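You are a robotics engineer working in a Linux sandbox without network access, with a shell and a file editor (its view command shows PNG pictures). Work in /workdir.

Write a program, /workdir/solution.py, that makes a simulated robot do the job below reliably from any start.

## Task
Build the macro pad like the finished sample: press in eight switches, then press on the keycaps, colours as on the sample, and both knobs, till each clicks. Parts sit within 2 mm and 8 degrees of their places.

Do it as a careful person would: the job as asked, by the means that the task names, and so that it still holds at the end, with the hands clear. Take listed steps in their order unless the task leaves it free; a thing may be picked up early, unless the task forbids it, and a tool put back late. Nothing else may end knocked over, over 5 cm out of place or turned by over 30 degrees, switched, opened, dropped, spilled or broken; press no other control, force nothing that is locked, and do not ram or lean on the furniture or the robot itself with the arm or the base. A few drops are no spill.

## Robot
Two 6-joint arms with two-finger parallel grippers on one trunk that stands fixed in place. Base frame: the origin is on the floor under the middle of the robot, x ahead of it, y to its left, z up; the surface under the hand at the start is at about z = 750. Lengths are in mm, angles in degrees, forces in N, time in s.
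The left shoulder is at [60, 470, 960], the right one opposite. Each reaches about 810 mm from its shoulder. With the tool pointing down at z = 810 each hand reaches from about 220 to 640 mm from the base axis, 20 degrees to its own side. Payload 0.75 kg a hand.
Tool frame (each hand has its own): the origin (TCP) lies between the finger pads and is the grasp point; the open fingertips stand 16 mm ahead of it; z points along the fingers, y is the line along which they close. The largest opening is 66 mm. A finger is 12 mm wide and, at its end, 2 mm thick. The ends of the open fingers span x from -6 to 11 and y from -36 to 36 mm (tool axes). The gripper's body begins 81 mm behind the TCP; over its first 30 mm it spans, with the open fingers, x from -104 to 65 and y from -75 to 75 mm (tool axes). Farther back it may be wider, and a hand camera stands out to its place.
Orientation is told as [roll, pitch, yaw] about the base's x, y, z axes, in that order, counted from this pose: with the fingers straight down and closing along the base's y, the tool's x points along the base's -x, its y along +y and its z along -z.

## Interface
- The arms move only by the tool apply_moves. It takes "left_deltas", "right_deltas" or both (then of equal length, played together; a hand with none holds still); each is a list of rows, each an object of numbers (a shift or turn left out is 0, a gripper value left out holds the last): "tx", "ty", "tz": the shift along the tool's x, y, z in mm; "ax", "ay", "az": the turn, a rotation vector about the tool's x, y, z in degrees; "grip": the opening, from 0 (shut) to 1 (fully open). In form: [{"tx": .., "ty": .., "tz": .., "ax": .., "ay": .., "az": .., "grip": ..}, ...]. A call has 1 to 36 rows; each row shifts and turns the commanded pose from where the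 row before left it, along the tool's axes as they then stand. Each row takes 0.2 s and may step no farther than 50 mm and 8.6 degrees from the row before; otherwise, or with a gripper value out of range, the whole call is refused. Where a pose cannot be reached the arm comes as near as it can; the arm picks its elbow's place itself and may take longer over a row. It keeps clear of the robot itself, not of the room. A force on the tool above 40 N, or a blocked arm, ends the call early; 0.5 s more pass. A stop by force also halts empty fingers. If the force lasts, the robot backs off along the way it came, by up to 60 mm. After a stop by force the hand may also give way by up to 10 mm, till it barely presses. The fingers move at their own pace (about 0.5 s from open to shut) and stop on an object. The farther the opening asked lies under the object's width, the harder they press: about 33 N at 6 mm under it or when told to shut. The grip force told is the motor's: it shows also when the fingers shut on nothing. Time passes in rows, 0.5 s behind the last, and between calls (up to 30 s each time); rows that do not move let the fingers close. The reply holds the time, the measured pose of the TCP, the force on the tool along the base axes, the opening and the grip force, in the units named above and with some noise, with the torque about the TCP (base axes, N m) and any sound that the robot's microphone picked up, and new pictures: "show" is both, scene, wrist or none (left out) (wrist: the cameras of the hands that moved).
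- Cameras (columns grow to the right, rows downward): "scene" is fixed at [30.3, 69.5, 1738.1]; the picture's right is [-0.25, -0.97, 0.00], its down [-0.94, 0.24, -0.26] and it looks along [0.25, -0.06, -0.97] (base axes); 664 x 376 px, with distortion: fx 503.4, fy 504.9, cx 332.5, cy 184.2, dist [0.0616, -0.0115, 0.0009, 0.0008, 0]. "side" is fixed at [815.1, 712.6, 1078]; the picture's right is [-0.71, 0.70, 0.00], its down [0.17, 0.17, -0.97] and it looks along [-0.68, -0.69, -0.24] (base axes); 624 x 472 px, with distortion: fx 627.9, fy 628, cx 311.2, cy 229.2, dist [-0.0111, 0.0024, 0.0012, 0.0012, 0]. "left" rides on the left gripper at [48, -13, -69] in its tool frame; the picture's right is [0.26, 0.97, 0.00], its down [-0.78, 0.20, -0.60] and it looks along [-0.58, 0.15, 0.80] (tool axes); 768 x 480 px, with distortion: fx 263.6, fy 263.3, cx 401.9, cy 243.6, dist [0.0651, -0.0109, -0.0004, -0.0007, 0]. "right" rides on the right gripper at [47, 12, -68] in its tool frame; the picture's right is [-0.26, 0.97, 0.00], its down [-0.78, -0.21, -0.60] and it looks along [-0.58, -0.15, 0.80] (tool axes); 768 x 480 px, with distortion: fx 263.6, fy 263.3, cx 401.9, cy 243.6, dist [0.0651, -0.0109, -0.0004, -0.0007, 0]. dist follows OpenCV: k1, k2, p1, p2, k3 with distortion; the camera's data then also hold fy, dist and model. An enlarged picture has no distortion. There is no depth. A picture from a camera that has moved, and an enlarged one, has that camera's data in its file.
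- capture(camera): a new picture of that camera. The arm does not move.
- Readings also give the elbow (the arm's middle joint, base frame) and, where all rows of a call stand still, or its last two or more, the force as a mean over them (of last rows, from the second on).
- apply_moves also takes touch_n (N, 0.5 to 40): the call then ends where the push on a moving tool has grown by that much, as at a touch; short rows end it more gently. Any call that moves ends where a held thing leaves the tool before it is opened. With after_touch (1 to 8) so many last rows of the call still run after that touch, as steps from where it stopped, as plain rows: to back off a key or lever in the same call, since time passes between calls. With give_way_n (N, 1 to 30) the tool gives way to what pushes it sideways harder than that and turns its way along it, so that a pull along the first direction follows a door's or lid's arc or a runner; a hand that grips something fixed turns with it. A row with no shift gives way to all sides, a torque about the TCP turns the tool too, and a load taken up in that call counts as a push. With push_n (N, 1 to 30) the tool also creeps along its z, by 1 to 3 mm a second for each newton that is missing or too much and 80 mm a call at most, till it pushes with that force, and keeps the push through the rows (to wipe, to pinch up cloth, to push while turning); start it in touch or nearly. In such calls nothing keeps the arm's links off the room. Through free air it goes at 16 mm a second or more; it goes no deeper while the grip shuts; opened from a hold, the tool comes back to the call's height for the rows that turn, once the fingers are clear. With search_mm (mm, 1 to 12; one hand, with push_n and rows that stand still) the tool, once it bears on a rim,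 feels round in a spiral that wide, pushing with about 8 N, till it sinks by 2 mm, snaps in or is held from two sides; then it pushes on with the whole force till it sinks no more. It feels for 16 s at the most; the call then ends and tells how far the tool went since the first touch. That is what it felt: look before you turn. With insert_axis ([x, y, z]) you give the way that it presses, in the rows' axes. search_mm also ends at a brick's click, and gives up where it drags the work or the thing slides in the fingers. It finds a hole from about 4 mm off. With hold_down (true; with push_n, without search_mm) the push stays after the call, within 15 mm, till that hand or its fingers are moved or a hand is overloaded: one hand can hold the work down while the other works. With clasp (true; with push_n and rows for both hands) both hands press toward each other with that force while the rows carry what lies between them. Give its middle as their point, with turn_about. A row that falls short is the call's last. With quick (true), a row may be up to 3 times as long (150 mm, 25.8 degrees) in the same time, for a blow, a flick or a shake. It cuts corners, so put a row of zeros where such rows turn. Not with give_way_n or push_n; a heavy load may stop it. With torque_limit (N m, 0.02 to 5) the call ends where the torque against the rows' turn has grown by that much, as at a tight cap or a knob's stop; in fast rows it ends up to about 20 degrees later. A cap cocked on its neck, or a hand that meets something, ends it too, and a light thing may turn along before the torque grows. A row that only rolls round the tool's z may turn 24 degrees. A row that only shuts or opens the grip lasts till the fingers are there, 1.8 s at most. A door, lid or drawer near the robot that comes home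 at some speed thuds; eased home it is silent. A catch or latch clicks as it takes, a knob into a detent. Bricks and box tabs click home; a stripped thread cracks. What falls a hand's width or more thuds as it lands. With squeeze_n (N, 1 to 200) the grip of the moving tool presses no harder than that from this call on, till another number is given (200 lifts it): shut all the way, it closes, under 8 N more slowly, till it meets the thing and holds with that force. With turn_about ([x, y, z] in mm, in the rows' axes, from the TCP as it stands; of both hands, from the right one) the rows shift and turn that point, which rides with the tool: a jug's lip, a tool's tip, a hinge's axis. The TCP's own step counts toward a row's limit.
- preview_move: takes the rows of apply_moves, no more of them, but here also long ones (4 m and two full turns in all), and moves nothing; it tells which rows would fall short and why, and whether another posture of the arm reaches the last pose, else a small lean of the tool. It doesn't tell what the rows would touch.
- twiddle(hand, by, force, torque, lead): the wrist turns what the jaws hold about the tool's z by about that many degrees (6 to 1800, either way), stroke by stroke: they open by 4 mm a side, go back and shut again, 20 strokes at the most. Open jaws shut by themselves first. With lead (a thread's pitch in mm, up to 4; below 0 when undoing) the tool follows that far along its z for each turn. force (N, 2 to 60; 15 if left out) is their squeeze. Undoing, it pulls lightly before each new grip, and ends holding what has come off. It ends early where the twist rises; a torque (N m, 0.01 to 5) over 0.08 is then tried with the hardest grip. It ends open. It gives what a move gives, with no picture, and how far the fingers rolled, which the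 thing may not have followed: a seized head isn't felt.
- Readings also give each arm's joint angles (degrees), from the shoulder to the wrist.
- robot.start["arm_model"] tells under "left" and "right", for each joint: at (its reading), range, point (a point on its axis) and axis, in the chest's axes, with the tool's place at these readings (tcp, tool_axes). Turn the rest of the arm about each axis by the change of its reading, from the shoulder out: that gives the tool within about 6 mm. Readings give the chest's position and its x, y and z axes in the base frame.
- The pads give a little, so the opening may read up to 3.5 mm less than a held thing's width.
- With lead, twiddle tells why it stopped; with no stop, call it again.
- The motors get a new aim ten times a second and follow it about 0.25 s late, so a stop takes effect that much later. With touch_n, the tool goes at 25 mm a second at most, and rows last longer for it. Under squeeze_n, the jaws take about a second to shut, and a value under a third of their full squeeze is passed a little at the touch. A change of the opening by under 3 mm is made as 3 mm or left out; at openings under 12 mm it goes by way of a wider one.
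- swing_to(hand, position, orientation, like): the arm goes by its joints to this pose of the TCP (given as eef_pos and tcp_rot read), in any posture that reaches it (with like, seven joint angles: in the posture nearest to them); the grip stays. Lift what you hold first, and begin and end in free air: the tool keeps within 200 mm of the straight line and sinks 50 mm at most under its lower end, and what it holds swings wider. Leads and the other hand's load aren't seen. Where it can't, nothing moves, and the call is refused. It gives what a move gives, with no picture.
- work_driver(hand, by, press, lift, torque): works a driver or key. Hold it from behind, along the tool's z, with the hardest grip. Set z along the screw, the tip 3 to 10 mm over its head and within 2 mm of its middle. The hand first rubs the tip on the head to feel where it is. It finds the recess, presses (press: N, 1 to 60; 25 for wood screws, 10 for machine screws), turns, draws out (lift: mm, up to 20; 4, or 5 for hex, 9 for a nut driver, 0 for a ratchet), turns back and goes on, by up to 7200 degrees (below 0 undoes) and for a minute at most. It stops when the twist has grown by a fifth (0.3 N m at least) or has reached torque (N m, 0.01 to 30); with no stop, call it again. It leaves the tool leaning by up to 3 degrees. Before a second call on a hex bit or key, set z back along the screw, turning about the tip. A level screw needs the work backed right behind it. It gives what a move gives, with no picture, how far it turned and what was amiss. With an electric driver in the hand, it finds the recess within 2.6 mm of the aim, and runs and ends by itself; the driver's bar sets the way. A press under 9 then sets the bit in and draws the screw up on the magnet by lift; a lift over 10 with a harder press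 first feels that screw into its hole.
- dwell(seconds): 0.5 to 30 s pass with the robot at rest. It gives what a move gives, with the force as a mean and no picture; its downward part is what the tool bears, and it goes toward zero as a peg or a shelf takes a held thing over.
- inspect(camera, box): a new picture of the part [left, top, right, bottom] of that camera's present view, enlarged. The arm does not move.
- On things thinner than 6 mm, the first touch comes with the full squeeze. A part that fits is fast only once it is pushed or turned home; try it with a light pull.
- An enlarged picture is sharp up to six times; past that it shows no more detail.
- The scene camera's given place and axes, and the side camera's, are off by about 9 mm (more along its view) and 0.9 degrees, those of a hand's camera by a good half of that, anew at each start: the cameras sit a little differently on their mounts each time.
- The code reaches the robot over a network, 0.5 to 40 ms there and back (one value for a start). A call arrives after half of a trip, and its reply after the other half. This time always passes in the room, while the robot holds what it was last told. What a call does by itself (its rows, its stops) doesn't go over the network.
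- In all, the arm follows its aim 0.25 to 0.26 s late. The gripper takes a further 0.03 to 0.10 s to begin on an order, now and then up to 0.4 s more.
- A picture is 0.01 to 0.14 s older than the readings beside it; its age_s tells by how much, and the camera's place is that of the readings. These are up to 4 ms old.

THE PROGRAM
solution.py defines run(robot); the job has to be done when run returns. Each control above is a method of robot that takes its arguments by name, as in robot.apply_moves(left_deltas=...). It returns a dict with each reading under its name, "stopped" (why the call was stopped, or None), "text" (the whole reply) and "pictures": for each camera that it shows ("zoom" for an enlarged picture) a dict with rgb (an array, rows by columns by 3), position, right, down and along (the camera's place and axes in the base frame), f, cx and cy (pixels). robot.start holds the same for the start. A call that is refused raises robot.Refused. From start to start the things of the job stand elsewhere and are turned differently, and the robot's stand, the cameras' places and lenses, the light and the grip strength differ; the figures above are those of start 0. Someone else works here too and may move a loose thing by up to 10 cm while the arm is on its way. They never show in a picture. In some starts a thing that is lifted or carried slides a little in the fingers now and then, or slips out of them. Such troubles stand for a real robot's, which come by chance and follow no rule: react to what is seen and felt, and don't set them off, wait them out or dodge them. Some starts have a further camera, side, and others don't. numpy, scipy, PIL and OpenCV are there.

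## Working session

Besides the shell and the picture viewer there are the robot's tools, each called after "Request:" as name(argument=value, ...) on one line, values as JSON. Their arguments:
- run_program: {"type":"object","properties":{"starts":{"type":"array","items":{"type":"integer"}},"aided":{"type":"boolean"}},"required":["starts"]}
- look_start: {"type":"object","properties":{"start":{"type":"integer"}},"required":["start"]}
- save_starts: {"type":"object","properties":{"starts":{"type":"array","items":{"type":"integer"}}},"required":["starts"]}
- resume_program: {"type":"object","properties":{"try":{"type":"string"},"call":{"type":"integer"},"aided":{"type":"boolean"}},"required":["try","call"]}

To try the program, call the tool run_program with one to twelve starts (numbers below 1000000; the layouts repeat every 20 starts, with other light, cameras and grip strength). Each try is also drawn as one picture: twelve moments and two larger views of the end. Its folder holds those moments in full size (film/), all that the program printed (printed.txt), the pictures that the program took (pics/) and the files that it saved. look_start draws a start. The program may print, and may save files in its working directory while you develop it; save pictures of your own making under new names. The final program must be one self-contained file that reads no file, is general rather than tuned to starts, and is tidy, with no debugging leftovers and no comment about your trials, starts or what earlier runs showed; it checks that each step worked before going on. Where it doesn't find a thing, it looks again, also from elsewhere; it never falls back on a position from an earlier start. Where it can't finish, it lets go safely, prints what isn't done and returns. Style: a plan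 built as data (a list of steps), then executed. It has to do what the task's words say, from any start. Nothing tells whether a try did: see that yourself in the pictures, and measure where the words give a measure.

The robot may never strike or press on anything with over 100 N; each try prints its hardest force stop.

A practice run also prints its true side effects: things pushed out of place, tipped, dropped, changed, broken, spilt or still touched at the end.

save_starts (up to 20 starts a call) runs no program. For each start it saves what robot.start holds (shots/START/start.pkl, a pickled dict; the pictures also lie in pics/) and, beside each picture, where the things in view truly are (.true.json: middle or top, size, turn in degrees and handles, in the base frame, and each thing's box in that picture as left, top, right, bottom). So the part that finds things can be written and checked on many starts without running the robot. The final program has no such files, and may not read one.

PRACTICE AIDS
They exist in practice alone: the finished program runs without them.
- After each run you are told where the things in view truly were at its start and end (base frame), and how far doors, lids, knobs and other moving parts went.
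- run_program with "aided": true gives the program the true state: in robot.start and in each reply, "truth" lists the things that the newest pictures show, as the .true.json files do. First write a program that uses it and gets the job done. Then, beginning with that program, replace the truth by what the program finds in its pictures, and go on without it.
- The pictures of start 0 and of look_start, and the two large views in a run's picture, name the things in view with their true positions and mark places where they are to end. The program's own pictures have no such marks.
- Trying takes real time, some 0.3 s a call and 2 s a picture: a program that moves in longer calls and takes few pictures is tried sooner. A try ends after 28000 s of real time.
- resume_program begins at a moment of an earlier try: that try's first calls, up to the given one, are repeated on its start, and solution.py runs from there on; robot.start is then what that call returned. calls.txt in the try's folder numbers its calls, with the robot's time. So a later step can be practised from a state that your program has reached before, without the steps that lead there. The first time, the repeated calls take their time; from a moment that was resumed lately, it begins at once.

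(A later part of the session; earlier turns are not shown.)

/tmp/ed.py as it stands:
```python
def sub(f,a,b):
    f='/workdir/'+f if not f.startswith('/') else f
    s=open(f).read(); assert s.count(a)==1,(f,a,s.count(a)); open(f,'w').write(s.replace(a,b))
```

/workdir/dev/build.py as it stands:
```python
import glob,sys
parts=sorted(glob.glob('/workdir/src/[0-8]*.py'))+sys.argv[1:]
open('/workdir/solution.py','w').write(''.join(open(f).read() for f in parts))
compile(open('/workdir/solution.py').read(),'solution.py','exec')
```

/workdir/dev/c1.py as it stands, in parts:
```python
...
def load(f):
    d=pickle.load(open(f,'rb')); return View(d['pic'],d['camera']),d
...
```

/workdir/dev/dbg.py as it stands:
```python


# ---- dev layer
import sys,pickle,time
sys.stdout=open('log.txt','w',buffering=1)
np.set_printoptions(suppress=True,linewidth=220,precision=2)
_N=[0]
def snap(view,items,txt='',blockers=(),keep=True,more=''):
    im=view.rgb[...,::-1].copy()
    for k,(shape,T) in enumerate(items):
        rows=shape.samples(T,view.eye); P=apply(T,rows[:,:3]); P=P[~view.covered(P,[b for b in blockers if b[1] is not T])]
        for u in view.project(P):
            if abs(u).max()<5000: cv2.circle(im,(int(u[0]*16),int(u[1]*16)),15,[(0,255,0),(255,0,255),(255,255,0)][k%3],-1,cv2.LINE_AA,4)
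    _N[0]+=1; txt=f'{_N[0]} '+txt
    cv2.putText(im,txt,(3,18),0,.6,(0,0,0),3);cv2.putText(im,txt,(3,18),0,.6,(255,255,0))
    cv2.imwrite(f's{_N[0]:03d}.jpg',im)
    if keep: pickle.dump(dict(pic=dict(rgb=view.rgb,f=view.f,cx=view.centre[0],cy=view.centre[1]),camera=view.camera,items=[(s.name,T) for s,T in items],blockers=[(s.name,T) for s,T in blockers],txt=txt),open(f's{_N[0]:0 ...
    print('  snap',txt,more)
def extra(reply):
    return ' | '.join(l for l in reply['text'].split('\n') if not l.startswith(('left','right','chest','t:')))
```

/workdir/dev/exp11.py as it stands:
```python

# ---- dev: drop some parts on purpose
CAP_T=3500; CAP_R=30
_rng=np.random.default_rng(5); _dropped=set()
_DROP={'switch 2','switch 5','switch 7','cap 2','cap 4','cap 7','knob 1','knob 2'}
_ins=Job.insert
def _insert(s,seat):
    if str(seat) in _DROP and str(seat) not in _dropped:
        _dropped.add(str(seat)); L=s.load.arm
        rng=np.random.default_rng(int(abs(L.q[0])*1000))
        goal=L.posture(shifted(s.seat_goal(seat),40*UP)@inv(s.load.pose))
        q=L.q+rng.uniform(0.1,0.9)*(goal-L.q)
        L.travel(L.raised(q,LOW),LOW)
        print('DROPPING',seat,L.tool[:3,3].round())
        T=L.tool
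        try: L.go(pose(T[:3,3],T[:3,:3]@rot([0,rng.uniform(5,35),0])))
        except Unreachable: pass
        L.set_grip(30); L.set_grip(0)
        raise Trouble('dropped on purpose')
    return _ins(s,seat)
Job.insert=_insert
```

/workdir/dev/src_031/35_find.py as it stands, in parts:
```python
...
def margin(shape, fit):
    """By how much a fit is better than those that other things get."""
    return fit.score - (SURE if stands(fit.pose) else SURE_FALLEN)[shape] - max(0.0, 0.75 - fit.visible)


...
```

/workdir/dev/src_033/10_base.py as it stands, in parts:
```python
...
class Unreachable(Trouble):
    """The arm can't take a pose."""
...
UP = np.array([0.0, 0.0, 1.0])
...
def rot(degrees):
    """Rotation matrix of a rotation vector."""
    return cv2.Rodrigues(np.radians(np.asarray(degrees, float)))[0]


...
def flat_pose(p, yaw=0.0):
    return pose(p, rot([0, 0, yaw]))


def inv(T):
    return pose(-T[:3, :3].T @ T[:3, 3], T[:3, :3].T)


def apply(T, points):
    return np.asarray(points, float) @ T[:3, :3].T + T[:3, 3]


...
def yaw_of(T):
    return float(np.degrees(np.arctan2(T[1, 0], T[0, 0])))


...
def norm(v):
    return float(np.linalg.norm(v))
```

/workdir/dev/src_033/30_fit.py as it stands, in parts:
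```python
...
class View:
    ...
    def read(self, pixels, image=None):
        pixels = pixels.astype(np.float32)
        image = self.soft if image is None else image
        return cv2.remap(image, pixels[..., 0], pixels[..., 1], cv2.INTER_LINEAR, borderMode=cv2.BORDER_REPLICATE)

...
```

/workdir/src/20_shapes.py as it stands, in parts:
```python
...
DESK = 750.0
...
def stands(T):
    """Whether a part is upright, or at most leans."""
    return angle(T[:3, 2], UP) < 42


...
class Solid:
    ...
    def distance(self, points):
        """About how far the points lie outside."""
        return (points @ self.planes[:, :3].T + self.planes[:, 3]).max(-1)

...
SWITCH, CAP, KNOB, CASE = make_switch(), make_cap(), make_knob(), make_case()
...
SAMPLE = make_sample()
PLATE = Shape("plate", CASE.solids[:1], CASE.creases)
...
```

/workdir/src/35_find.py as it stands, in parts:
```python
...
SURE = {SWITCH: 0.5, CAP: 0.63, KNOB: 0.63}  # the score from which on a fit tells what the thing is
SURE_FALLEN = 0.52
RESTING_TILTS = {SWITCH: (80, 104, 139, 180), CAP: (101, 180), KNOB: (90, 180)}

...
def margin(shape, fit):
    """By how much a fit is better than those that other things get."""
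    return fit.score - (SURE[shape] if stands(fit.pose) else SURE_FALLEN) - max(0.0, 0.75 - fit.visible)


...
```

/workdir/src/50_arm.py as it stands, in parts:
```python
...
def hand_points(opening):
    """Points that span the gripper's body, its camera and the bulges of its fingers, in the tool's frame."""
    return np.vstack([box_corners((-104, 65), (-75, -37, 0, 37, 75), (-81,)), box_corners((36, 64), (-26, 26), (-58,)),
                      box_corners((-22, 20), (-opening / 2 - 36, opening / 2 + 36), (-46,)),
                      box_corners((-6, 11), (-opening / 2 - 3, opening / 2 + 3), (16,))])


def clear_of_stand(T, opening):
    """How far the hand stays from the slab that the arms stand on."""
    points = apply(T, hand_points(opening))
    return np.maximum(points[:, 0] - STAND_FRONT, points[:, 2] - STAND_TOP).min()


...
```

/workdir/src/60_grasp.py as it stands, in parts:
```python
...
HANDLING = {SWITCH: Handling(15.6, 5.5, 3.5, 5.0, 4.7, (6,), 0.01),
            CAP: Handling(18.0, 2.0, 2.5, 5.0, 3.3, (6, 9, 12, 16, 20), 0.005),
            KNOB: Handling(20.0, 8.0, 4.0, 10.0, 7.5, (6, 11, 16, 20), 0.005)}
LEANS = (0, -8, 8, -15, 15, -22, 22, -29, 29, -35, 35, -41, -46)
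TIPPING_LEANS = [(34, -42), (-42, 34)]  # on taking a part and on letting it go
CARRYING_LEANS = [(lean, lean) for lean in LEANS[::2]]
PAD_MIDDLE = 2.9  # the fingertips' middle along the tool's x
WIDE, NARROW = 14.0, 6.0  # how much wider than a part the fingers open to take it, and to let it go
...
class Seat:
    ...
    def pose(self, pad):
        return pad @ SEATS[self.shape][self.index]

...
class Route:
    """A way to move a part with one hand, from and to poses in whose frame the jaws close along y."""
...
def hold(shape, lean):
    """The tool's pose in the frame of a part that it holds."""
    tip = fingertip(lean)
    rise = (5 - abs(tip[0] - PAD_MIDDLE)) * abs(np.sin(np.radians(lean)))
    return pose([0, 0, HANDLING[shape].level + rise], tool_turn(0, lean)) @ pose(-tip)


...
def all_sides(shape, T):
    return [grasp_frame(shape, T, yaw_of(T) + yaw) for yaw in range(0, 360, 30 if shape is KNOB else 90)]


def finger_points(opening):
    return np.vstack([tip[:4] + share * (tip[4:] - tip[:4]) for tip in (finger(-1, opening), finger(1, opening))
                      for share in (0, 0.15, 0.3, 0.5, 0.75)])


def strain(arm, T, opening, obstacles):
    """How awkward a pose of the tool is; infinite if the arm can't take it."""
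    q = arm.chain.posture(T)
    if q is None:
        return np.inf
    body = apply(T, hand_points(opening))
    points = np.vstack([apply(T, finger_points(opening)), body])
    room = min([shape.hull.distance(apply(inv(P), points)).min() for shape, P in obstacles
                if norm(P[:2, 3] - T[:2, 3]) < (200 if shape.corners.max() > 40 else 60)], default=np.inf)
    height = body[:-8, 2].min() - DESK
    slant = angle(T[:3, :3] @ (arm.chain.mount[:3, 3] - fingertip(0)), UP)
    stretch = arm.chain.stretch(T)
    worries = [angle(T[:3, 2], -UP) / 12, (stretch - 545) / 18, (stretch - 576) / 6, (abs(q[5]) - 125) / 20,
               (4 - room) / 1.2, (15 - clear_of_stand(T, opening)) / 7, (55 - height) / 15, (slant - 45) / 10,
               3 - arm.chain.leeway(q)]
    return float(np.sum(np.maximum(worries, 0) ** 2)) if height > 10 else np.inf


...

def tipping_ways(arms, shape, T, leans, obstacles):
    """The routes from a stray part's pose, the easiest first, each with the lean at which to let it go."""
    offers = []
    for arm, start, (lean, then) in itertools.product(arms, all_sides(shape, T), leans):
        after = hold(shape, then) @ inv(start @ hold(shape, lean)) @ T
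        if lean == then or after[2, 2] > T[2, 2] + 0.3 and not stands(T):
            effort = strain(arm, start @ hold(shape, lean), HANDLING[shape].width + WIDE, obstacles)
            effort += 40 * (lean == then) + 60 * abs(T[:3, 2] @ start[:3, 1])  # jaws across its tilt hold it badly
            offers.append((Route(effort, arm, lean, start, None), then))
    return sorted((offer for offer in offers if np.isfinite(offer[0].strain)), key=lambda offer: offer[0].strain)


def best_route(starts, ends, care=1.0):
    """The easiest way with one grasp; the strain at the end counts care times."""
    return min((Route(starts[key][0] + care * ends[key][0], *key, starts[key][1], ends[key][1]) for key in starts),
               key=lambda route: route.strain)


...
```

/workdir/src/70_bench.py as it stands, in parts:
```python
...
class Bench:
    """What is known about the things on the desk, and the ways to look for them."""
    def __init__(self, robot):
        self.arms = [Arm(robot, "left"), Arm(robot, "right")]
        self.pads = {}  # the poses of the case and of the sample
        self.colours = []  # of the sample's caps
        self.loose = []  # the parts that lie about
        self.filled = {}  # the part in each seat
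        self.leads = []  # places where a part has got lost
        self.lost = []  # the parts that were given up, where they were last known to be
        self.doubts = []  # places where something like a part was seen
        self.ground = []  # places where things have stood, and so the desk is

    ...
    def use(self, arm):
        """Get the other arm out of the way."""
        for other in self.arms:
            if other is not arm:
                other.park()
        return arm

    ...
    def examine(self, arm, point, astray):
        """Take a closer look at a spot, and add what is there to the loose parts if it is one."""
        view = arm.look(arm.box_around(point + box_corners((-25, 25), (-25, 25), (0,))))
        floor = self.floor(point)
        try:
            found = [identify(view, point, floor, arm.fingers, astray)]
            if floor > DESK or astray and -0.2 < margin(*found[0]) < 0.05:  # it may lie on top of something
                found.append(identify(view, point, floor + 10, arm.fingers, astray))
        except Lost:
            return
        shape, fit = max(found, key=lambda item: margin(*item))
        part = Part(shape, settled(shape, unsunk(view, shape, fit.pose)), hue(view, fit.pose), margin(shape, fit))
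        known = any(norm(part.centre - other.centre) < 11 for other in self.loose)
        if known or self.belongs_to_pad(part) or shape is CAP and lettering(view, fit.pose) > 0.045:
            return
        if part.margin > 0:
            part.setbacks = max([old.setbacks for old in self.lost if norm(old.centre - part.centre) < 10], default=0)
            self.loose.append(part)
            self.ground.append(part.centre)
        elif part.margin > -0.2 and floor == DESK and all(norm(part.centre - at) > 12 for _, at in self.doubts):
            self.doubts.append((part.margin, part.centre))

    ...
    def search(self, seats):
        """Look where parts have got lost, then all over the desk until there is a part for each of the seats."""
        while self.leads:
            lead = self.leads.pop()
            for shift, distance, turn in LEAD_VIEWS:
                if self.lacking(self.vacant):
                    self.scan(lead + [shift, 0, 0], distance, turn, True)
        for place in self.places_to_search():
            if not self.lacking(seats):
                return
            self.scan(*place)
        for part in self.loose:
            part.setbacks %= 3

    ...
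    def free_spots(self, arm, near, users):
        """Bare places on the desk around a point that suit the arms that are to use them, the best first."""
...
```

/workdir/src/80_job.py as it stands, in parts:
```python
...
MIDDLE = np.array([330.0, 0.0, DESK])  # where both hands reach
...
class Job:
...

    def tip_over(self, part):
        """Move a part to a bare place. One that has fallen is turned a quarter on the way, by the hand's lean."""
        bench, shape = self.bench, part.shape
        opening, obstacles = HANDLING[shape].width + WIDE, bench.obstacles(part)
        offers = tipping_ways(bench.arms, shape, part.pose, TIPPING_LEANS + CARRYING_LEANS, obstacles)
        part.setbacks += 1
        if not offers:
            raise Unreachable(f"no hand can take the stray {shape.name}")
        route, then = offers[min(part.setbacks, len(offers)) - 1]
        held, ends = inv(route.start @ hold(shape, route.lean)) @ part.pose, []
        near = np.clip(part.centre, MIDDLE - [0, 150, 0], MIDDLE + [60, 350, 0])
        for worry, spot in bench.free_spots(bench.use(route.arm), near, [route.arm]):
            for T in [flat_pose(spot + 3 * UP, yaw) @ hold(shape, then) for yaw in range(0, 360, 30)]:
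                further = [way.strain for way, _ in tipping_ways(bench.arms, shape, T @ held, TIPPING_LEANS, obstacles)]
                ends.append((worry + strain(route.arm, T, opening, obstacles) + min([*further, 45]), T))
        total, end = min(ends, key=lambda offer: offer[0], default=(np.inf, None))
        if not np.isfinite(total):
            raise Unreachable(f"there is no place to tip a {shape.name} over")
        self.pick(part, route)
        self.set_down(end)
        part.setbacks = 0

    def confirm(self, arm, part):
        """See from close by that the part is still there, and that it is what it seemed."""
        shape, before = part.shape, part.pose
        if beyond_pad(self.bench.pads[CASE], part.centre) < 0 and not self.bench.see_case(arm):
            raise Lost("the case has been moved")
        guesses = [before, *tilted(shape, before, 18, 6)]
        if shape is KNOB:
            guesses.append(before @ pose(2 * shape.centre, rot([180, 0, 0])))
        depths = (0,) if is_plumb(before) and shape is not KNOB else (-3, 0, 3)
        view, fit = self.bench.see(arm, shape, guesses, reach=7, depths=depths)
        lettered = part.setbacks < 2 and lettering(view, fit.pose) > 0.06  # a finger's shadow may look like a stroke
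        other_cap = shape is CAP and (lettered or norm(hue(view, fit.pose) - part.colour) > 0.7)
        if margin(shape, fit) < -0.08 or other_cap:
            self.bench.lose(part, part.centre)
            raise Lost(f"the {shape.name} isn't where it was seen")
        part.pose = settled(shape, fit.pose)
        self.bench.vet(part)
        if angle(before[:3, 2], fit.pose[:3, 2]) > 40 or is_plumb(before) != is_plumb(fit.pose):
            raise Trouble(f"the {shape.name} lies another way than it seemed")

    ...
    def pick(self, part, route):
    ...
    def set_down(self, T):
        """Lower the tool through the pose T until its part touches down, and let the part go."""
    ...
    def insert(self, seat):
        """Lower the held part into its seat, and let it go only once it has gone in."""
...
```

View /workdir/dev/o.png

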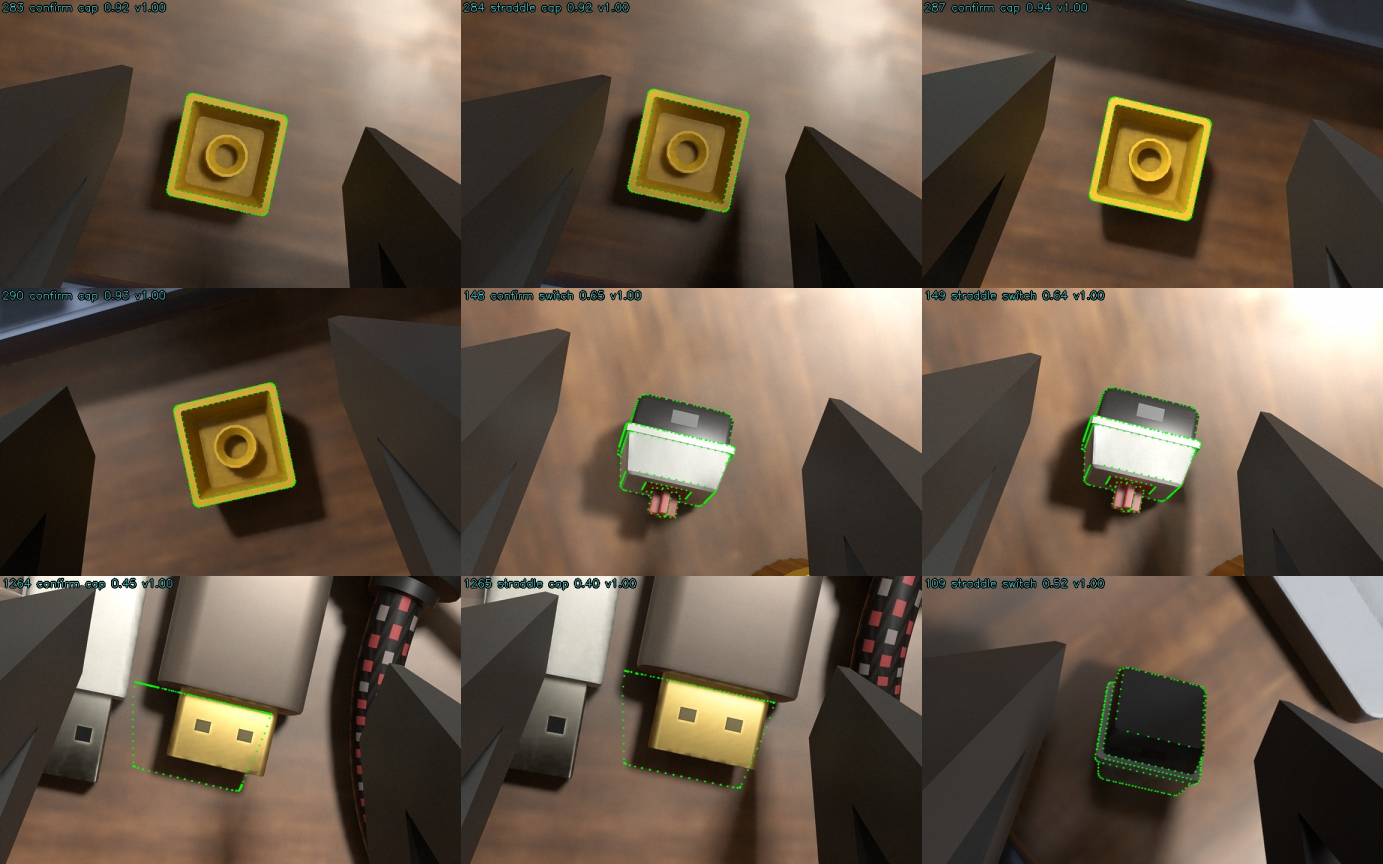

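```bash
cd /workdir; for sh in switch cap knob; do echo $sh; grep -h "confirm $sh\|straddle $sh" runs/035_*/log.txt runs/034_start2/log.txt | awk '{for(i=1;i<=NF;i++) if($i=="tilt") t=$(i+1); if(t>42) printf "%s%s ", substr($3,1,1), $5}'; echo; done; grep -h " id cap\| id knob" runs/035_*/log.txt runs/034_*/log.txt | awk '{s=$5; for(i=1;i<=NF;i++) if($i ~ /^t[0-9]+$/) t=substr($i,2)+0; if(t>42 && s>0.45) print}' | sort -k5 -n -r | cut -c1-110 | head -70
```

```text
switch
c0.70 s0.72 s0.70 s0.71 c0.65 s0.63 s0.57 c0.62 s0.61 s0.61 c0.62 s0.61 s0.56 c0.52 s0.52 s0.55 c0.56 s0.53 s0.58 s0.46 s0.57 c0.61 s0.52 s0.59 c0.76 s0.52 c0.68 s0.63 s0.58 c0.46 s0.53 s0.50 c0.54 s0.56 s0.60 c0.23 c0.19 c0.23 c0.18 c0.65 s0.64 c0.61 s0.63 s0.62 c0.62 s0.60 s0.65 c0.64 s0.63 c0.73 s0.76 s0.73 s0.73 s0.73 c0.61 s0.68 s0.69 c0.74 s0.78 s0.51 s0.53 c0.51 s0.44 s0.56 c0.53 s0.47 s0.51 c0.44 c0.45 s0.40 s0.40 s0.51 
cap
c0.83 s0.74 s0.86 c0.59 s0.56 s0.57 c0.87 s0.82 s0.88 c0.54 s0.55 s0.39 s0.40 c0.61 s0.57 s0.59 c0.57 s0.60 s0.60 s0.60 c0.90 s0.84 c0.91 s0.90 s0.94 c0.61 s0.56 s0.67 s0.65 c0.60 s0.57 s0.61 c0.92 s0.92 c0.94 c0.93 c0.91 s0.91 c0.94 s0.94 c0.94 c0.92 s0.91 c0.94 c0.93 c0.45 s0.40 c0.89 s0.87 s0.87 c0.72 s0.75 s0.75 c0.58 s0.58 s0.58 
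knob
c0.79 s0.80 s0.76 c0.79 s0.80 s0.79 c0.62 s0.68 s0.73 c0.72 s0.66 c0.72 s0.70 s0.67 c0.69 s0.71 s0.70 s0.69 c0.68 s0.65 s0.60 c0.73 s0.78 s0.82 c0.75 s0.72 s0.79 
  snap 219 id cap 0.85 v1.00 [327.  46. 762.] t179 at [329.  47. 759.] fl 750.0
  snap 207 id cap 0.83 v1.00 [253. 187. 763.] t179 at [251. 189. 759.] fl 750.0
  snap 227 id cap 0.82 v0.65 [291.  36. 763.] t180 at [292.  33. 759.] fl 750.0
  snap 445 id knob 0.80 v1.00 [269. 222. 759.] t86 at [264. 220. 759.] fl 750.0
  snap 265 id cap 0.80 v1.00 [434.  23. 763.] t180 at [436.  21. 759.] fl 750.0
  snap 1026 id cap 0.80 v0.72 [ 437. -230.  764.] t98 at [ 444. -224.  759.] fl 750.0
  snap 989 id cap 0.78 v0.56 [ 274. -202.  757.] t96 at [ 267. -198.  759.] fl 750.0
  snap 429 id knob 0.78 v0.76 [303. 249. 766.] t180 at [302. 249. 759.] fl 750.0
  snap 319 id knob 0.76 v1.00 [322. 109. 760.] t86 at [313. 110. 759.] fl 750.0
  snap 307 id knob 0.75 v1.00 [292. 120. 760.] t90 at [300. 120. 759.] fl 750.0
  snap 368 id cap 0.74 v1.00 [317.  83. 762.] t180 at [315.  84. 759.] fl 750.0
  snap 460 id knob 0.72 v1.00 [499. 119. 759.] t86 at [492. 114. 759.] fl 750.0
  snap 842 id cap 0.71 v0.80 [ 438. -288.  757.] t103 at [ 441. -297.  759.] fl 750.0
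  snap 386 id cap 0.71 v0.50 [ 568. -567.  761.] t96 at [ 560. -568.  759.] fl 750.0
  snap 324 id cap 0.71 v1.00 [487.  38. 778.] t100 at [485.  42. 777.] fl 778.0
  snap 323 id cap 0.71 v1.00 [487.  38. 778.] t100 at [485.  42. 777.] fl 768.0
  snap 869 id cap 0.70 v0.51 [ 566. -561.  771.] t96 at [ 560. -568.  759.] fl 760.0
  snap 387 id cap 0.70 v0.51 [ 567. -559.  771.] t96 at [ 560. -568.  759.] fl 760.0
  snap 364 id knob 0.69 v1.00 [476. 149. 757.] t90 at [477. 157. 759.] fl 750.0
  snap 552 id cap 0.68 v0.44 [508. -97. 758.] t107 at [ 518. -100.  759.] fl 750.0
  snap 443 id cap 0.65 v1.00 [617. 203. 775.] t106 at [622. 207. 759.] fl 750.0
  snap 279 id cap 0.64 v1.00 [329. 220. 760.] t99 at [333. 223. 759.] fl 750.0
  snap 868 id cap 0.62 v0.55 [ 567. -568.  761.] t96 at [ 560. -568.  759.] fl 750.0
  snap 381 id cap 0.62 v1.00 [260. 112. 761.] t101 at [256. 109. 759.] fl 750.0
  snap 345 id cap 0.62 v1.00 [343. -73. 766.] t100 at [344. -68. 759.] fl 760.0
  snap 1091 id cap 0.62 v1.00 [354. 279. 777.] t106 at [350. 281. 759.] fl 760.0
  snap 882 id cap 0.61 v0.38 [ 488. -332.  759.] t99 at [ 480. -338.  759.] fl 750.0
  snap 450 id knob 0.61 v1.00 [249. 297. 762.] t85 at [258. 297. 759.] fl 750.0
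  snap 386 id cap 0.61 v1.00 [262. 172. 761.] t100 at [268. 172. 759.] fl 750.0
  snap 297 id knob 0.61 v1.00 [302. 164. 766.] t180 at [304. 165. 759.] fl 750.0
  snap 284 id cap 0.61 v1.00 [388. -12. 762.] t100 at [390.  -7. 759.] fl 760.0
  snap 1024 id cap 0.61 v0.43 [ 506. -103.  771.] t106 at [519. -99. 759.] fl 760.0
  snap 553 id cap 0.60 v0.38 [ 507. -103.  772.] t106 at [ 518. -100.  759.] fl 760.0
  snap 527 id cap 0.60 v0.62 [ 522. -535.  773.] t110 at [ 523. -549.  759.] fl 760.0
  snap 524 id cap 0.60 v1.00 [610. 168. 759.] t99 at [615. 175. 759.] fl 760.0
  snap 318 id cap 0.60 v0.67 [399. 214. 757.] t99 at [393. 209. 759.] fl 750.0
  snap 473 id cap 0.59 v1.00 [517. 472. 775.] t103 at [516. 471. 759.] fl 760.0
  snap 344 id cap 0.59 v1.00 [639. 204. 763.] t102 at [647. 203. 759.] fl 750.0
  snap 332 id cap 0.59 v1.00 [403. 159. 770.] t179 at [403. 161. 777.] fl 768.0
  snap 241 id cap 0.59 v1.00 [311. 111. 761.] t99 at [316. 111. 759.] fl 750.0
  snap 871 id cap 0.58 v0.42 [ 664. -332.  761.] t102 at [ 655. -338.  759.] fl 750.0
  snap 499 id cap 0.57 v0.75 [ 424. -218.  762.] t106 at [ 425. -225.  759.] fl 750.0
  snap 460 id cap 0.57 v0.38 [292. 566. 756.] t173 at [296. 556. 759.] fl 750.0
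  snap 482 id cap 0.56 v1.00 [541. 449. 759.] t100 at [542. 444. 759.] fl 750.0
  snap 344 id cap 0.56 v1.00 [343. -72. 764.] t96 at [344. -68. 759.] fl 750.0
  snap 319 id cap 0.56 v0.52 [395. 208. 770.] t75 at [393. 209. 759.] fl 760.0
  snap 271 id cap 0.56 v1.00 [297. -39. 760.] t100 at [302. -40. 759.] fl 760.0
  snap 270 id cap 0.56 v1.00 [297. -39. 760.] t100 at [302. -40. 759.] fl 750.0
  snap 840 id cap 0.55 v0.47 [ 526. -328.  762.] t93 at [ 530. -334.  759.] fl 750.0
  snap 619 id cap 0.54 v1.00 [547. 432. 761.] t101 at [541. 424. 759.] fl 760.0
  snap 1047 id cap 0.54 v1.00 [642. 205. 759.] t104 at [653. 203. 759.] fl 760.0
  snap 616 id cap 0.53 v1.00 [556. 473. 767.] t95 at [543. 472. 759.] fl 750.0
  snap 612 id cap 0.53 v1.00 [546. 506. 756.] t101 at [543. 493. 759.] fl 750.0
  snap 579 id cap 0.53 v1.00 [643. 208. 762.] t107 at [653. 203. 759.] fl 750.0
  snap 474 id cap 0.53 v1.00 [546. 509. 750.] t98 at [544. 495. 759.] fl 750.0
  snap 472 id cap 0.53 v1.00 [517. 478. 758.] t103 at [516. 471. 759.] fl 750.0
  snap 283 id cap 0.53 v1.00 [389. -12. 762.] t98 at [390.  -7. 759.] fl 750.0
  snap 1261 id cap 0.53 v1.00 [608. 704. 760.] t109 at [601. 705. 759.] fl 750.0
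  snap 788 id cap 0.52 v1.00 [584. 790. 761.] t101 at [574. 787. 759.] fl 750.0
  snap 789 id cap 0.51 v1.00 [581. 783. 772.] t101 at [574. 787. 759.] fl 760.0
  snap 641 id cap 0.51 v1.00 [620. 627. 766.] t99 at [624. 623. 759.] fl 750.0
  snap 617 id cap 0.51 v1.00 [554. 466. 779.] t95 at [543. 472. 759.] fl 760.0
  snap 535 id cap 0.51 v1.00 [ 426. -292.  771.] t106 at [ 423. -301.  759.] fl 760.0
  snap 517 id cap 0.51 v1.00 [ 559. -554.  746.] t95 at [ 553. -551.  759.] fl 750.0
  snap 397 id cap 0.51 v1.00 [ 432. -291.  773.] t100 at [ 437. -296.  759.] fl 760.0
  snap 354 id cap 0.51 v1.00 [612. 204. 772.] t106 at [616. 206. 759.] fl 760.0
  snap 991 id cap 0.50 v1.00 [528. 726. 765.] t104 at [522. 728. 759.] fl 750.0
  snap 530 id cap 0.50 v1.00 [ 485. -502.  765.] t98 at [ 487. -503.  759.] fl 760.0
  snap 1083 id cap 0.50 v1.00 [634. 193. 779.] t103 at [644. 185. 759.] fl 760.0
  snap 1006 id cap 0.50 v1.00 [554. 834. 764.] t103 at [554. 835. 759.] fl 750.0
```

```bash
cd /workdir; cat > /tmp/e.py <<'E'
from ed import sub
sub('src/35_find.py','SURE_FALLEN = 0.52\n','SURE_FALLEN = {SWITCH: 0.52, CAP: 0.55, KNOB: 0.57}\n')
sub('src/35_find.py','(SURE[shape] if stands(fit.pose) else SURE_FALLEN)','(SURE if stands(fit.pose) else SURE_FALLEN)[shape]')
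sub('src/70_bench.py','''        self.lost = []  #''','''        self.followed = []  # the leads that have been looked at
        self.lost = []  #''')
sub('src/70_bench.py','''        known = any(norm(part.centre - other.centre) < 11 for other in self.loose)
''','''        if not stands(part.pose) and all(norm((part.centre - lead)[:2]) > 220 for lead in self.followed):
            part.margin -= 0.12  # far from any mishap, what looks like a fallen part is mostly something else
        known = any(norm(part.centre - other.centre) < 11 for other in self.loose)
''')
sub('src/70_bench.py','''            lead = self.leads.pop()
''','''            lead = self.leads.pop()
            self.followed.append(lead)
''')
sub('src/60_grasp.py','''TIPPING_LEANS = [(34, -42), (-42, 34)]  # on taking a part and on letting it go
CARRYING_LEANS = [(lean, lean) for lean in LEANS[::2]]
''','''TIPPING = {34: -42, -42: 34}  # for the lean on taking a fallen part, the lean on letting it go
''')
s=open('src/60_grasp.py').read()
a=s.index('def tipping_ways('); b=s.index('def best_route(')
s=s[:a]+s[b:]+'''

def stray_routes(arms, shape, T, leans, obstacles):
    """The ways to take a part that needn't stand, the easiest first. Jaws that close across its tilt hold it badly."""
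    routes = [Route(strain(arm, start @ hold(shape, lean), HANDLING[shape].width + WIDE, obstacles)
                    + 60 * abs(T[:3, 2] @ start[:3, 1]), arm, lean, start, None)
              for arm, start, lean in itertools.product(arms, all_sides(shape, T), leans)]
    return sorted((route for route in routes if np.isfinite(route.strain)), key=lambda route: route.strain)


def tipping_routes(arms, shape, T, obstacles):
    """The ways to take a fallen part that turn it toward upright, and that leave the leaning hand enough room."""
    def works(route):
        grasp, opening = route.start @ hold(shape, route.lean), HANDLING[shape].width + WIDE
        after = hold(shape, TIPPING[route.lean]) @ inv(grasp) @ T
        return (after[2, 2] > T[2, 2] + 0.3 and route.strain < 35
                and clearance(grasp, opening, obstacles) > 6 and clear_of_stand(grasp, opening) > 12)

    return [] if stands(T) else list(filter(works, stray_routes(arms, shape, T, TIPPING, obstacles)))
'''
open('src/60_grasp.py','w').write(s)
sub('src/60_grasp.py','''def strain(arm, T, opening, obstacles):''','''def clearance(T, opening, obstacles):
    """How far the hand stays from the (shape, pose) pairs around it."""
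    points = apply(T, np.vstack([finger_points(opening), hand_points(opening)]))
    return min([shape.hull.distance(apply(inv(P), points)).min() for shape, P in obstacles
                if norm(P[:2, 3] - T[:2, 3]) < (250 if shape.corners.max() > 40 else 60)], default=np.inf)


def strain(arm, T, opening, obstacles):''')
sub('src/60_grasp.py','''    body = apply(T, hand_points(opening))
    points = np.vstack([apply(T, finger_points(opening)), body])
    room = min([shape.hull.distance(apply(inv(P), points)).min() for shape, P in obstacles
                if norm(P[:2, 3] - T[:2, 3]) < (200 if shape.corners.max() > 40 else 60)], default=np.inf)
    height = body[:-8, 2].min() - DESK
''','''    room, height = clearance(T, opening, obstacles), apply(T, hand_points(opening))[:-8, 2].min() - DESK
''')
s=open('src/80_job.py').read()
a=s.index('    def tip_over('); b=s.index('    def confirm(')
s=s[:a]+'''    def tip_over(self, part):
        """Move a part to a bare place. If there is room, a fallen one is turned a quarter by the hand's lean."""
        bench, shape = self.bench, part.shape
        obstacles = bench.obstacles(part)
        tall = obstacles + [(SAMPLE, bench.pads[CASE])]
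        tipping = tipping_routes(bench.arms, shape, part.pose, tall)
        carrying = stray_routes(bench.arms, shape, part.pose, LEANS, obstacles)
        routes = tipping[:1] + carrying[:1] + tipping[1:] + carrying[1:]
        part.setbacks += 1
        if not routes:
            raise Unreachable(f"no hand can take the stray {shape.name}")
        route = routes[min(part.setbacks, len(routes)) - 1]
        held, ends = inv(route.start @ hold(shape, route.lean)) @ part.pose, []
        near = np.clip(part.centre, MIDDLE - [0, 150, 0], MIDDLE + [60, 350, 0])
        for (worry, spot), yaw in itertools.product(bench.free_spots(bench.use(route.arm), near, [route.arm]),
                                                    range(0, 360, 30)):
            T = flat_pose(spot + 3 * UP, yaw) @ hold(shape, TIPPING.get(route.lean, route.lean))
            onward = min((way.strain for way in tipping_routes(bench.arms, shape, T @ held, tall)), default=60)
            ends.append((worry + strain(route.arm, T, HANDLING[shape].width + WIDE, tall) + onward, T))
        total, end = min(ends, key=lambda offer: offer[0], default=(np.inf, None))
        if not np.isfinite(total):
            raise Unreachable(f"there is no place to tip a {shape.name} over")
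        self.pick(part, route)
        self.set_down(end)
        part.setbacks = 0

'''+s[b:]
open('src/80_job.py','w').write(s)
E
PYTHONPATH=dev python3 /tmp/e.py; awk 'length>120' src/*.py; cat > /tmp/t.py <<'E'
import sys; sys.path.insert(0,'dev')
from core import *
import types
st=pickle.load(open('shots/0/start.pkl','rb'))
b=Bench(types.SimpleNamespace(start=st))
C=flat_pose([400,34,768],-90); obs=[(PLATE,C),(SAMPLE,C),(SAMPLE,flat_pose([409,-144,768],-90))]
for sh,tilt in ((SWITCH,103),(KNOB,90),(CAP,180)):
  for p in ([327,46,758],[300,200,758]):
   for yaw in (0,90,180,270):
    T=pose(p,rot([0,0,yaw])@rot([tilt,0,0])); t=time.time()
    o=tipping_routes(b.arms,sh,T,obs); t1=time.time()-t; c=stray_routes(b.arms,sh,T,LEANS,obs); print(sh.name,p,yaw,[(round(r.strain),r.arm.side,r.lean,round(yaw_of(r.start))) for r in o][:3],round(t1,3),[(round(r.strain),r.arm.side,r.lean) for r in c][:2])
E
python3 /tmp/t.py
```

```text
switch [327, 46, 758] 0 [] 0.02 [(0, 'left', 0), (0, 'left', 0)]
switch [327, 46, 758] 90 [] 0.024 [(0, 'left', 0), (0, 'left', 0)]
switch [327, 46, 758] 180 [] 0.02 [(0, 'left', 0), (0, 'left', 0)]
switch [327, 46, 758] 270 [(24, 'left', -42, 0), (24, 'left', -42, 0), (24, 'left', -42, 0)] 0.041 [(0, 'left', 0), (0, 'left', 0)]
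switch [300, 200, 758] 0 [] 0.023 [(0, 'left', 0), (0, 'left', 0)]
switch [300, 200, 758] 90 [(12, 'left', 34, 0), (12, 'left', 34, 0), (27, 'left', -42, 180)] 0.023 [(0, 'left', 0), (0, 'left', 0)]
switch [300, 200, 758] 180 [(12, 'left', 34, 90), (12, 'left', 34, 90), (26, 'left', -42, -90)] 0.026 [(0, 'left', 0), (0, 'left', 0)]
switch [300, 200, 758] 270 [] 0.024 [(0, 'left', 0), (0, 'left', 0)]
knob [327, 46, 758] 0 [] 0.054 [(2, 'left', 0), (2, 'left', 0)]
knob [327, 46, 758] 90 [] 0.069 [(0, 'left', 0), (0, 'left', 0)]
knob [327, 46, 758] 180 [] 0.072 [(2, 'left', 0), (2, 'left', 0)]
knob [327, 46, 758] 270 [(24, 'left', -42, 0), (24, 'left', -42, 0), (24, 'left', -42, 0)] 0.086 [(0, 'left', 0), (0, 'left', 0)]
knob [300, 200, 758] 0 [] 0.067 [(0, 'left', 0), (0, 'left', 0)]
knob [300, 200, 758] 90 [(12, 'left', 34, 0), (12, 'left', 34, 0), (12, 'left', 34, 0)] 0.059 [(0, 'left', 0), (0, 'left', 0)]
knob [300, 200, 758] 180 [(12, 'left', 34, 90), (12, 'left', 34, 90), (12, 'left', 34, 90)] 0.069 [(0, 'left', 0), (0, 'left', 0)]
knob [300, 200, 758] 270 [] 0.065 [(0, 'left', 0), (0, 'left', 0)]
cap [327, 46, 758] 0 [(24, 'left', -42, 0), (24, 'right', -42, 0)] 0.026 [(0, 'left', 0), (0, 'left', 0)]
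cap [327, 46, 758] 90 [(24, 'left', -42, 0), (24, 'right', -42, 0)] 0.023 [(0, 'left', 0), (0, 'left', 0)]
cap [327, 46, 758] 180 [(24, 'left', -42, 0), (24, 'right', -42, 0)] 0.026 [(0, 'left', 0), (0, 'left', 0)]
cap [327, 46, 758] 270 [(24, 'left', -42, 0), (24, 'right', -42, 0)] 0.024 [(0, 'left', 0), (0, 'left', 0)]
cap [300, 200, 758] 0 [(12, 'left', 34, 90), (12, 'left', 34, 0), (27, 'left', -42, -90)] 0.021 [(0, 'left', 0), (0, 'left', 0)]
cap [300, 200, 758] 90 [(12, 'left', 34, 0), (12, 'left', 34, 90), (27, 'left', -42, -90)] 0.02 [(0, 'left', 0), (0, 'left', 0)]
cap [300, 200, 758] 180 [(12, 'left', 34, 90), (12, 'left', 34, 0), (27, 'left', -42, -90)] 0.02 [(0, 'left', 0), (0, 'left', 0)]
cap [300, 200, 758] 270 [(12, 'left', 34, 0), (12, 'left', 34, 90), (27, 'left', -42, -90)] 0.023 [(0, 'left', 0), (0, 'left', 0)]
```

```bash
cd /workdir; python3 dev/build.py dev/dbg.py dev/trace.py dev/exp11.py; python3 -c "import ast;ast.parse(open('solution.py').read())"; rm -rf runs/02[0-3]* runs/01* runs/00*; du -sh runs
```

```text
19G	runs
```

Request:
run_program(starts=[3,8,9,7])

```text
start 3: the program ran to its end; ended at 1823 s after 1428 calls; force stops 0; side effects: none; picture: runs/036_start3/film.png
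truly, at the start (base frame, mm): macro pad case middle [501.0, 86.0, 765.0], turned -90.0 degrees; key switch middle [335.0, 307.0, 758.0], turned 154.0 degrees; red blank keycap middle [410.0, 102.0, 755.0], turned -34.0 degrees; key switch middle [407.0, 211.0, 758.0], turned 156.0 degrees; white blank keycap middle [338.0, 32.0, 755.0], turned -14.0 degrees; key switch middle [489.0, -8.0, 758.0], turned 93.0 degrees; teal blank keycap middle [338.0, -192.0, 760.0], turned -178.0 degrees; key switch middle [359.0, -131.0, 763.0], turned 68.0 degrees; yellow blank keycap middle [395.0, 262.0, 755.0], turned 142.0 degrees; key switch middle [396.0, 52.0, 758.0], turned 72.0 degrees; teal blank keycap middle [385.0, -238.0, 760.0], turned 55.0 degrees; key switch middle [520.0, 367.0, 758.0], turned 3.0 degrees; yellow blank keycap middle [444.0, -196.0, 755.0], turned 72.0 degrees; key switch middle [354.0, 249.0, 758.0], turned 102.0 degrees; white blank keycap middle [410.0, -32.0, 755.0], turned 95.0 degrees; key switch middle [658.0, 198.0, 758.0], turned -30.0 degrees
truly, at the end (base frame, mm): macro pad case middle [495.0, 93.0, 765.0], turned -93.0 degrees; key switch middle [467.0, 82.0, 771.0], turned -93.0 degrees; red blank keycap middle [524.0, 136.0, 779.0], turned 87.0 degrees; key switch middle [469.0, 120.0, 771.0], turned 178.0 degrees; white blank keycap middle [468.0, 101.0, 779.0], turned -2.0 degrees; key switch middle [521.0, 79.0, 771.0], turned -2.0 degrees; teal blank keycap middle [522.0, 98.0, 779.0], turned -93.0 degrees; key switch middle [523.0, 117.0, 771.0], turned 87.0 degrees; yellow blank keycap middle [521.0, 79.0, 779.0], turned 86.0 degrees; key switch middle [470.0, 139.0, 771.0], turned 87.0 degrees; teal blank keycap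 middle [470.0, 139.0, 779.0], turned -2.0 degrees; key switch middle [524.0, 136.0, 771.0], turned -93.0 degrees; yellow blank keycap middle [469.0, 120.0, 779.0], turned 89.0 degrees; key switch middle [468.0, 101.0, 771.0], turned 177.0 degrees; white blank keycap middle [523.0, 117.0, 779.0], turned 88.0 degrees; key switch middle [522.0, 98.0, 771.0], turned -93.0 degrees

start 8: the program ran to its end; ended at 3022 s after 2102 calls; force stops 0; side effects: none; picture: runs/036_start8/film.png
truly, at the start (base frame, mm): macro pad case middle [397.0, 84.0, 765.0], turned -88.0 degrees; key switch middle [307.0, 150.0, 758.0], turned 17.0 degrees; red blank keycap middle [294.0, 67.0, 755.0], turned -83.0 degrees; key switch middle [479.0, 266.0, 758.0], turned 94.0 degrees; white blank keycap middle [255.0, -249.0, 755.0], turned 30.0 degrees; key switch middle [225.0, 356.0, 758.0], turned 178.0 degrees; teal blank keycap middle [237.0, -27.0, 758.0], turned 139.0 degrees; key switch middle [410.0, 365.0, 758.0], turned -103.0 degrees; yellow blank keycap middle [362.0, -202.0, 755.0], turned -97.0 degrees; key switch middle [478.0, 35.0, 758.0], turned 177.0 degrees; teal blank keycap middle [321.0, -240.0, 755.0], turned 50.0 degrees; key switch middle [271.0, 298.0, 758.0], turned 37.0 degrees; yellow blank keycap middle [265.0, -152.0, 760.0], turned -117.0 degrees; key switch middle [248.0, 191.0, 758.0], turned -90.0 degrees; white blank keycap middle [537.0, 165.0, 755.0], turned -26.0 degrees; key switch middle [444.0, 182.0, 758.0], turned 70.0 degrees
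truly, at the end (base frame, mm): macro pad case middle [393.0, 90.0, 765.0], turned -89.0 degrees; key switch middle [420.0, 97.0, 771.0], turned 91.0 degrees; red blank keycap middle [420.0, 135.0, 779.0], turned 1.0 degrees; key switch middle [366.0, 96.0, 771.0], turned 1.0 degrees; white blank keycap middle [420.0, 116.0, 779.0], turned -179.0 degrees; key switch middle [420.0, 135.0, 771.0], turned 91.0 degrees; teal blank keycap middle [420.0, 97.0, 779.0], turned 180.0 degrees; key switch middle [366.0, 115.0, 771.0], turned -179.0 degrees; yellow blank keycap middle [366.0, 115.0, 779.0], turned 91.0 degrees; key switch middle [420.0, 116.0, 771.0], turned 91.0 degrees; teal blank keycap middle [366.0, 134.0, 779.0], turned 90.0 degrees; key switch middle [366.0, 77.0, 771.0], turned 91.0 degrees; yellow blank keycap middle [420.0, 78.0, 779.0], turned 1.0 degrees; key switch middle [420.0, 78.0, 771.0], turned -179.0 degrees; white blank keycap middle [366.0, 96.0, 779.0], turned -89.0 degrees; key switch middle [366.0, 134.0, 771.0], turned 91.0 degrees

start 9: the program ran to its end; ended at 1697 s after 1418 calls; force stops 0; side effects: none; picture: runs/036_start9/film.png
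truly, at the start (base frame, mm): macro pad case middle [430.0, 76.0, 765.0], turned 89.0 degrees; key switch middle [521.0, 121.0, 758.0], turned 150.0 degrees; red blank keycap middle [411.0, -245.0, 755.0], turned 178.0 degrees; key switch middle [371.0, -14.0, 758.0], turned 143.0 degrees; white blank keycap middle [363.0, -256.0, 755.0], turned -91.0 degrees; key switch middle [345.0, 140.0, 758.0], turned 118.0 degrees; teal blank keycap middle [306.0, 44.0, 755.0], turned 160.0 degrees; key switch middle [352.0, 43.0, 758.0], turned 118.0 degrees; yellow blank keycap middle [291.0, 117.0, 755.0], turned -5.0 degrees; key switch middle [395.0, 415.0, 758.0], turned -104.0 degrees; teal blank keycap middle [342.0, -217.0, 760.0], turned -11.0 degrees; key switch middle [342.0, 191.0, 758.0], turned 94.0 degrees; yellow blank keycap middle [332.0, 101.0, 755.0], turned 20.0 degrees; key switch middle [667.0, 303.0, 758.0], turned -73.0 degrees; white blank keycap middle [301.0, -4.0, 755.0], turned -1.0 degrees; key switch middle [542.0, 238.0, 758.0], turned 124.0 degrees
truly, at the end (base frame, mm): macro pad case middle [422.0, 81.0, 765.0], turned 92.0 degrees; key switch middle [394.0, 92.0, 771.0], turned -178.0 degrees; red blank keycap middle [396.0, 35.0, 779.0], turned -89.0 degrees; key switch middle [396.0, 54.0, 771.0], turned 92.0 degrees; white blank keycap middle [396.0, 54.0, 779.0], turned 92.0 degrees; key switch middle [396.0, 35.0, 771.0], turned -179.0 degrees; teal blank keycap middle [450.0, 37.0, 779.0], turned -178.0 degrees; key switch middle [450.0, 37.0, 771.0], turned 2.0 degrees; yellow blank keycap middle [449.0, 56.0, 779.0], turned -88.0 degrees; key switch middle [448.0, 94.0, 771.0], turned -178.0 degrees; teal blank keycap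 middle [395.0, 73.0, 779.0], turned 93.0 degrees; key switch middle [449.0, 75.0, 771.0], turned 1.0 degrees; yellow blank keycap middle [394.0, 92.0, 779.0], turned -87.0 degrees; key switch middle [395.0, 73.0, 771.0], turned 2.0 degrees; white blank keycap middle [449.0, 75.0, 779.0], turned -89.0 degrees; key switch middle [449.0, 56.0, 771.0], turned 2.0 degrees

start 7: the program ran to its end; ended at 3500 s after 2631 calls; force stops 0; side effects: none; picture: runs/036_start7/film.png
truly, at the start (base frame, mm): macro pad case middle [395.0, 30.0, 765.0], turned -90.0 degrees; key switch middle [460.0, 195.0, 758.0], turned 132.0 degrees; red blank keycap middle [328.0, -318.0, 755.0], turned 178.0 degrees; key switch middle [489.0, -21.0, 758.0], turned 149.0 degrees; white blank keycap middle [317.0, -159.0, 760.0], turned 51.0 degrees; key switch middle [291.0, 375.0, 758.0], turned -132.0 degrees; teal blank keycap middle [305.0, 126.0, 755.0], turned -54.0 degrees; key switch middle [421.0, 119.0, 758.0], turned 87.0 degrees; yellow blank keycap middle [373.0, -240.0, 755.0], turned 155.0 degrees; key switch middle [480.0, 19.0, 758.0], turned 132.0 degrees; teal blank keycap middle [380.0, -286.0, 755.0], turned -123.0 degrees; key switch middle [316.0, 40.0, 758.0], turned -31.0 degrees; yellow blank keycap middle [240.0, -309.0, 755.0], turned -105.0 degrees; key switch middle [492.0, 273.0, 758.0], turned 7.0 degrees; white blank keycap middle [240.0, -23.0, 755.0], turned -11.0 degrees; key switch middle [230.0, 59.0, 758.0], turned -45.0 degrees
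truly, at the end (base frame, mm): macro pad case middle [394.0, 2.0, 765.0], turned -93.0 degrees; key switch middle [421.0, -12.0, 771.0], turned 178.0 degrees; red blank keycap middle [423.0, 45.0, 779.0], turned -93.0 degrees; key switch middle [422.0, 7.0, 771.0], turned 177.0 degrees; white blank keycap middle [423.0, 26.0, 779.0], turned -92.0 degrees; key switch middle [369.0, 29.0, 771.0], turned -93.0 degrees; teal blank keycap middle [369.0, 48.0, 779.0], turned -93.0 degrees; key switch middle [369.0, 48.0, 771.0], turned 87.0 degrees; yellow blank keycap middle [369.0, 29.0, 779.0], turned 87.0 degrees; key switch middle [423.0, 26.0, 771.0], turned 87.0 degrees; teal blank keycap middle [424.0, -119.0, 790.0], turned 152.0 degrees; key switch middle [368.0, 10.0, 771.0], turned 177.0 degrees; yellow blank keycap middle [240.0, -309.0, 755.0], turned -105.0 degrees; key switch middle [367.0, -9.0, 771.0], turned -93.0 degrees; white blank keycap middle [368.0, 10.0, 779.0], turned 88.0 degrees; key switch middle [423.0, 45.0, 771.0], turned -3.0 degrees
```

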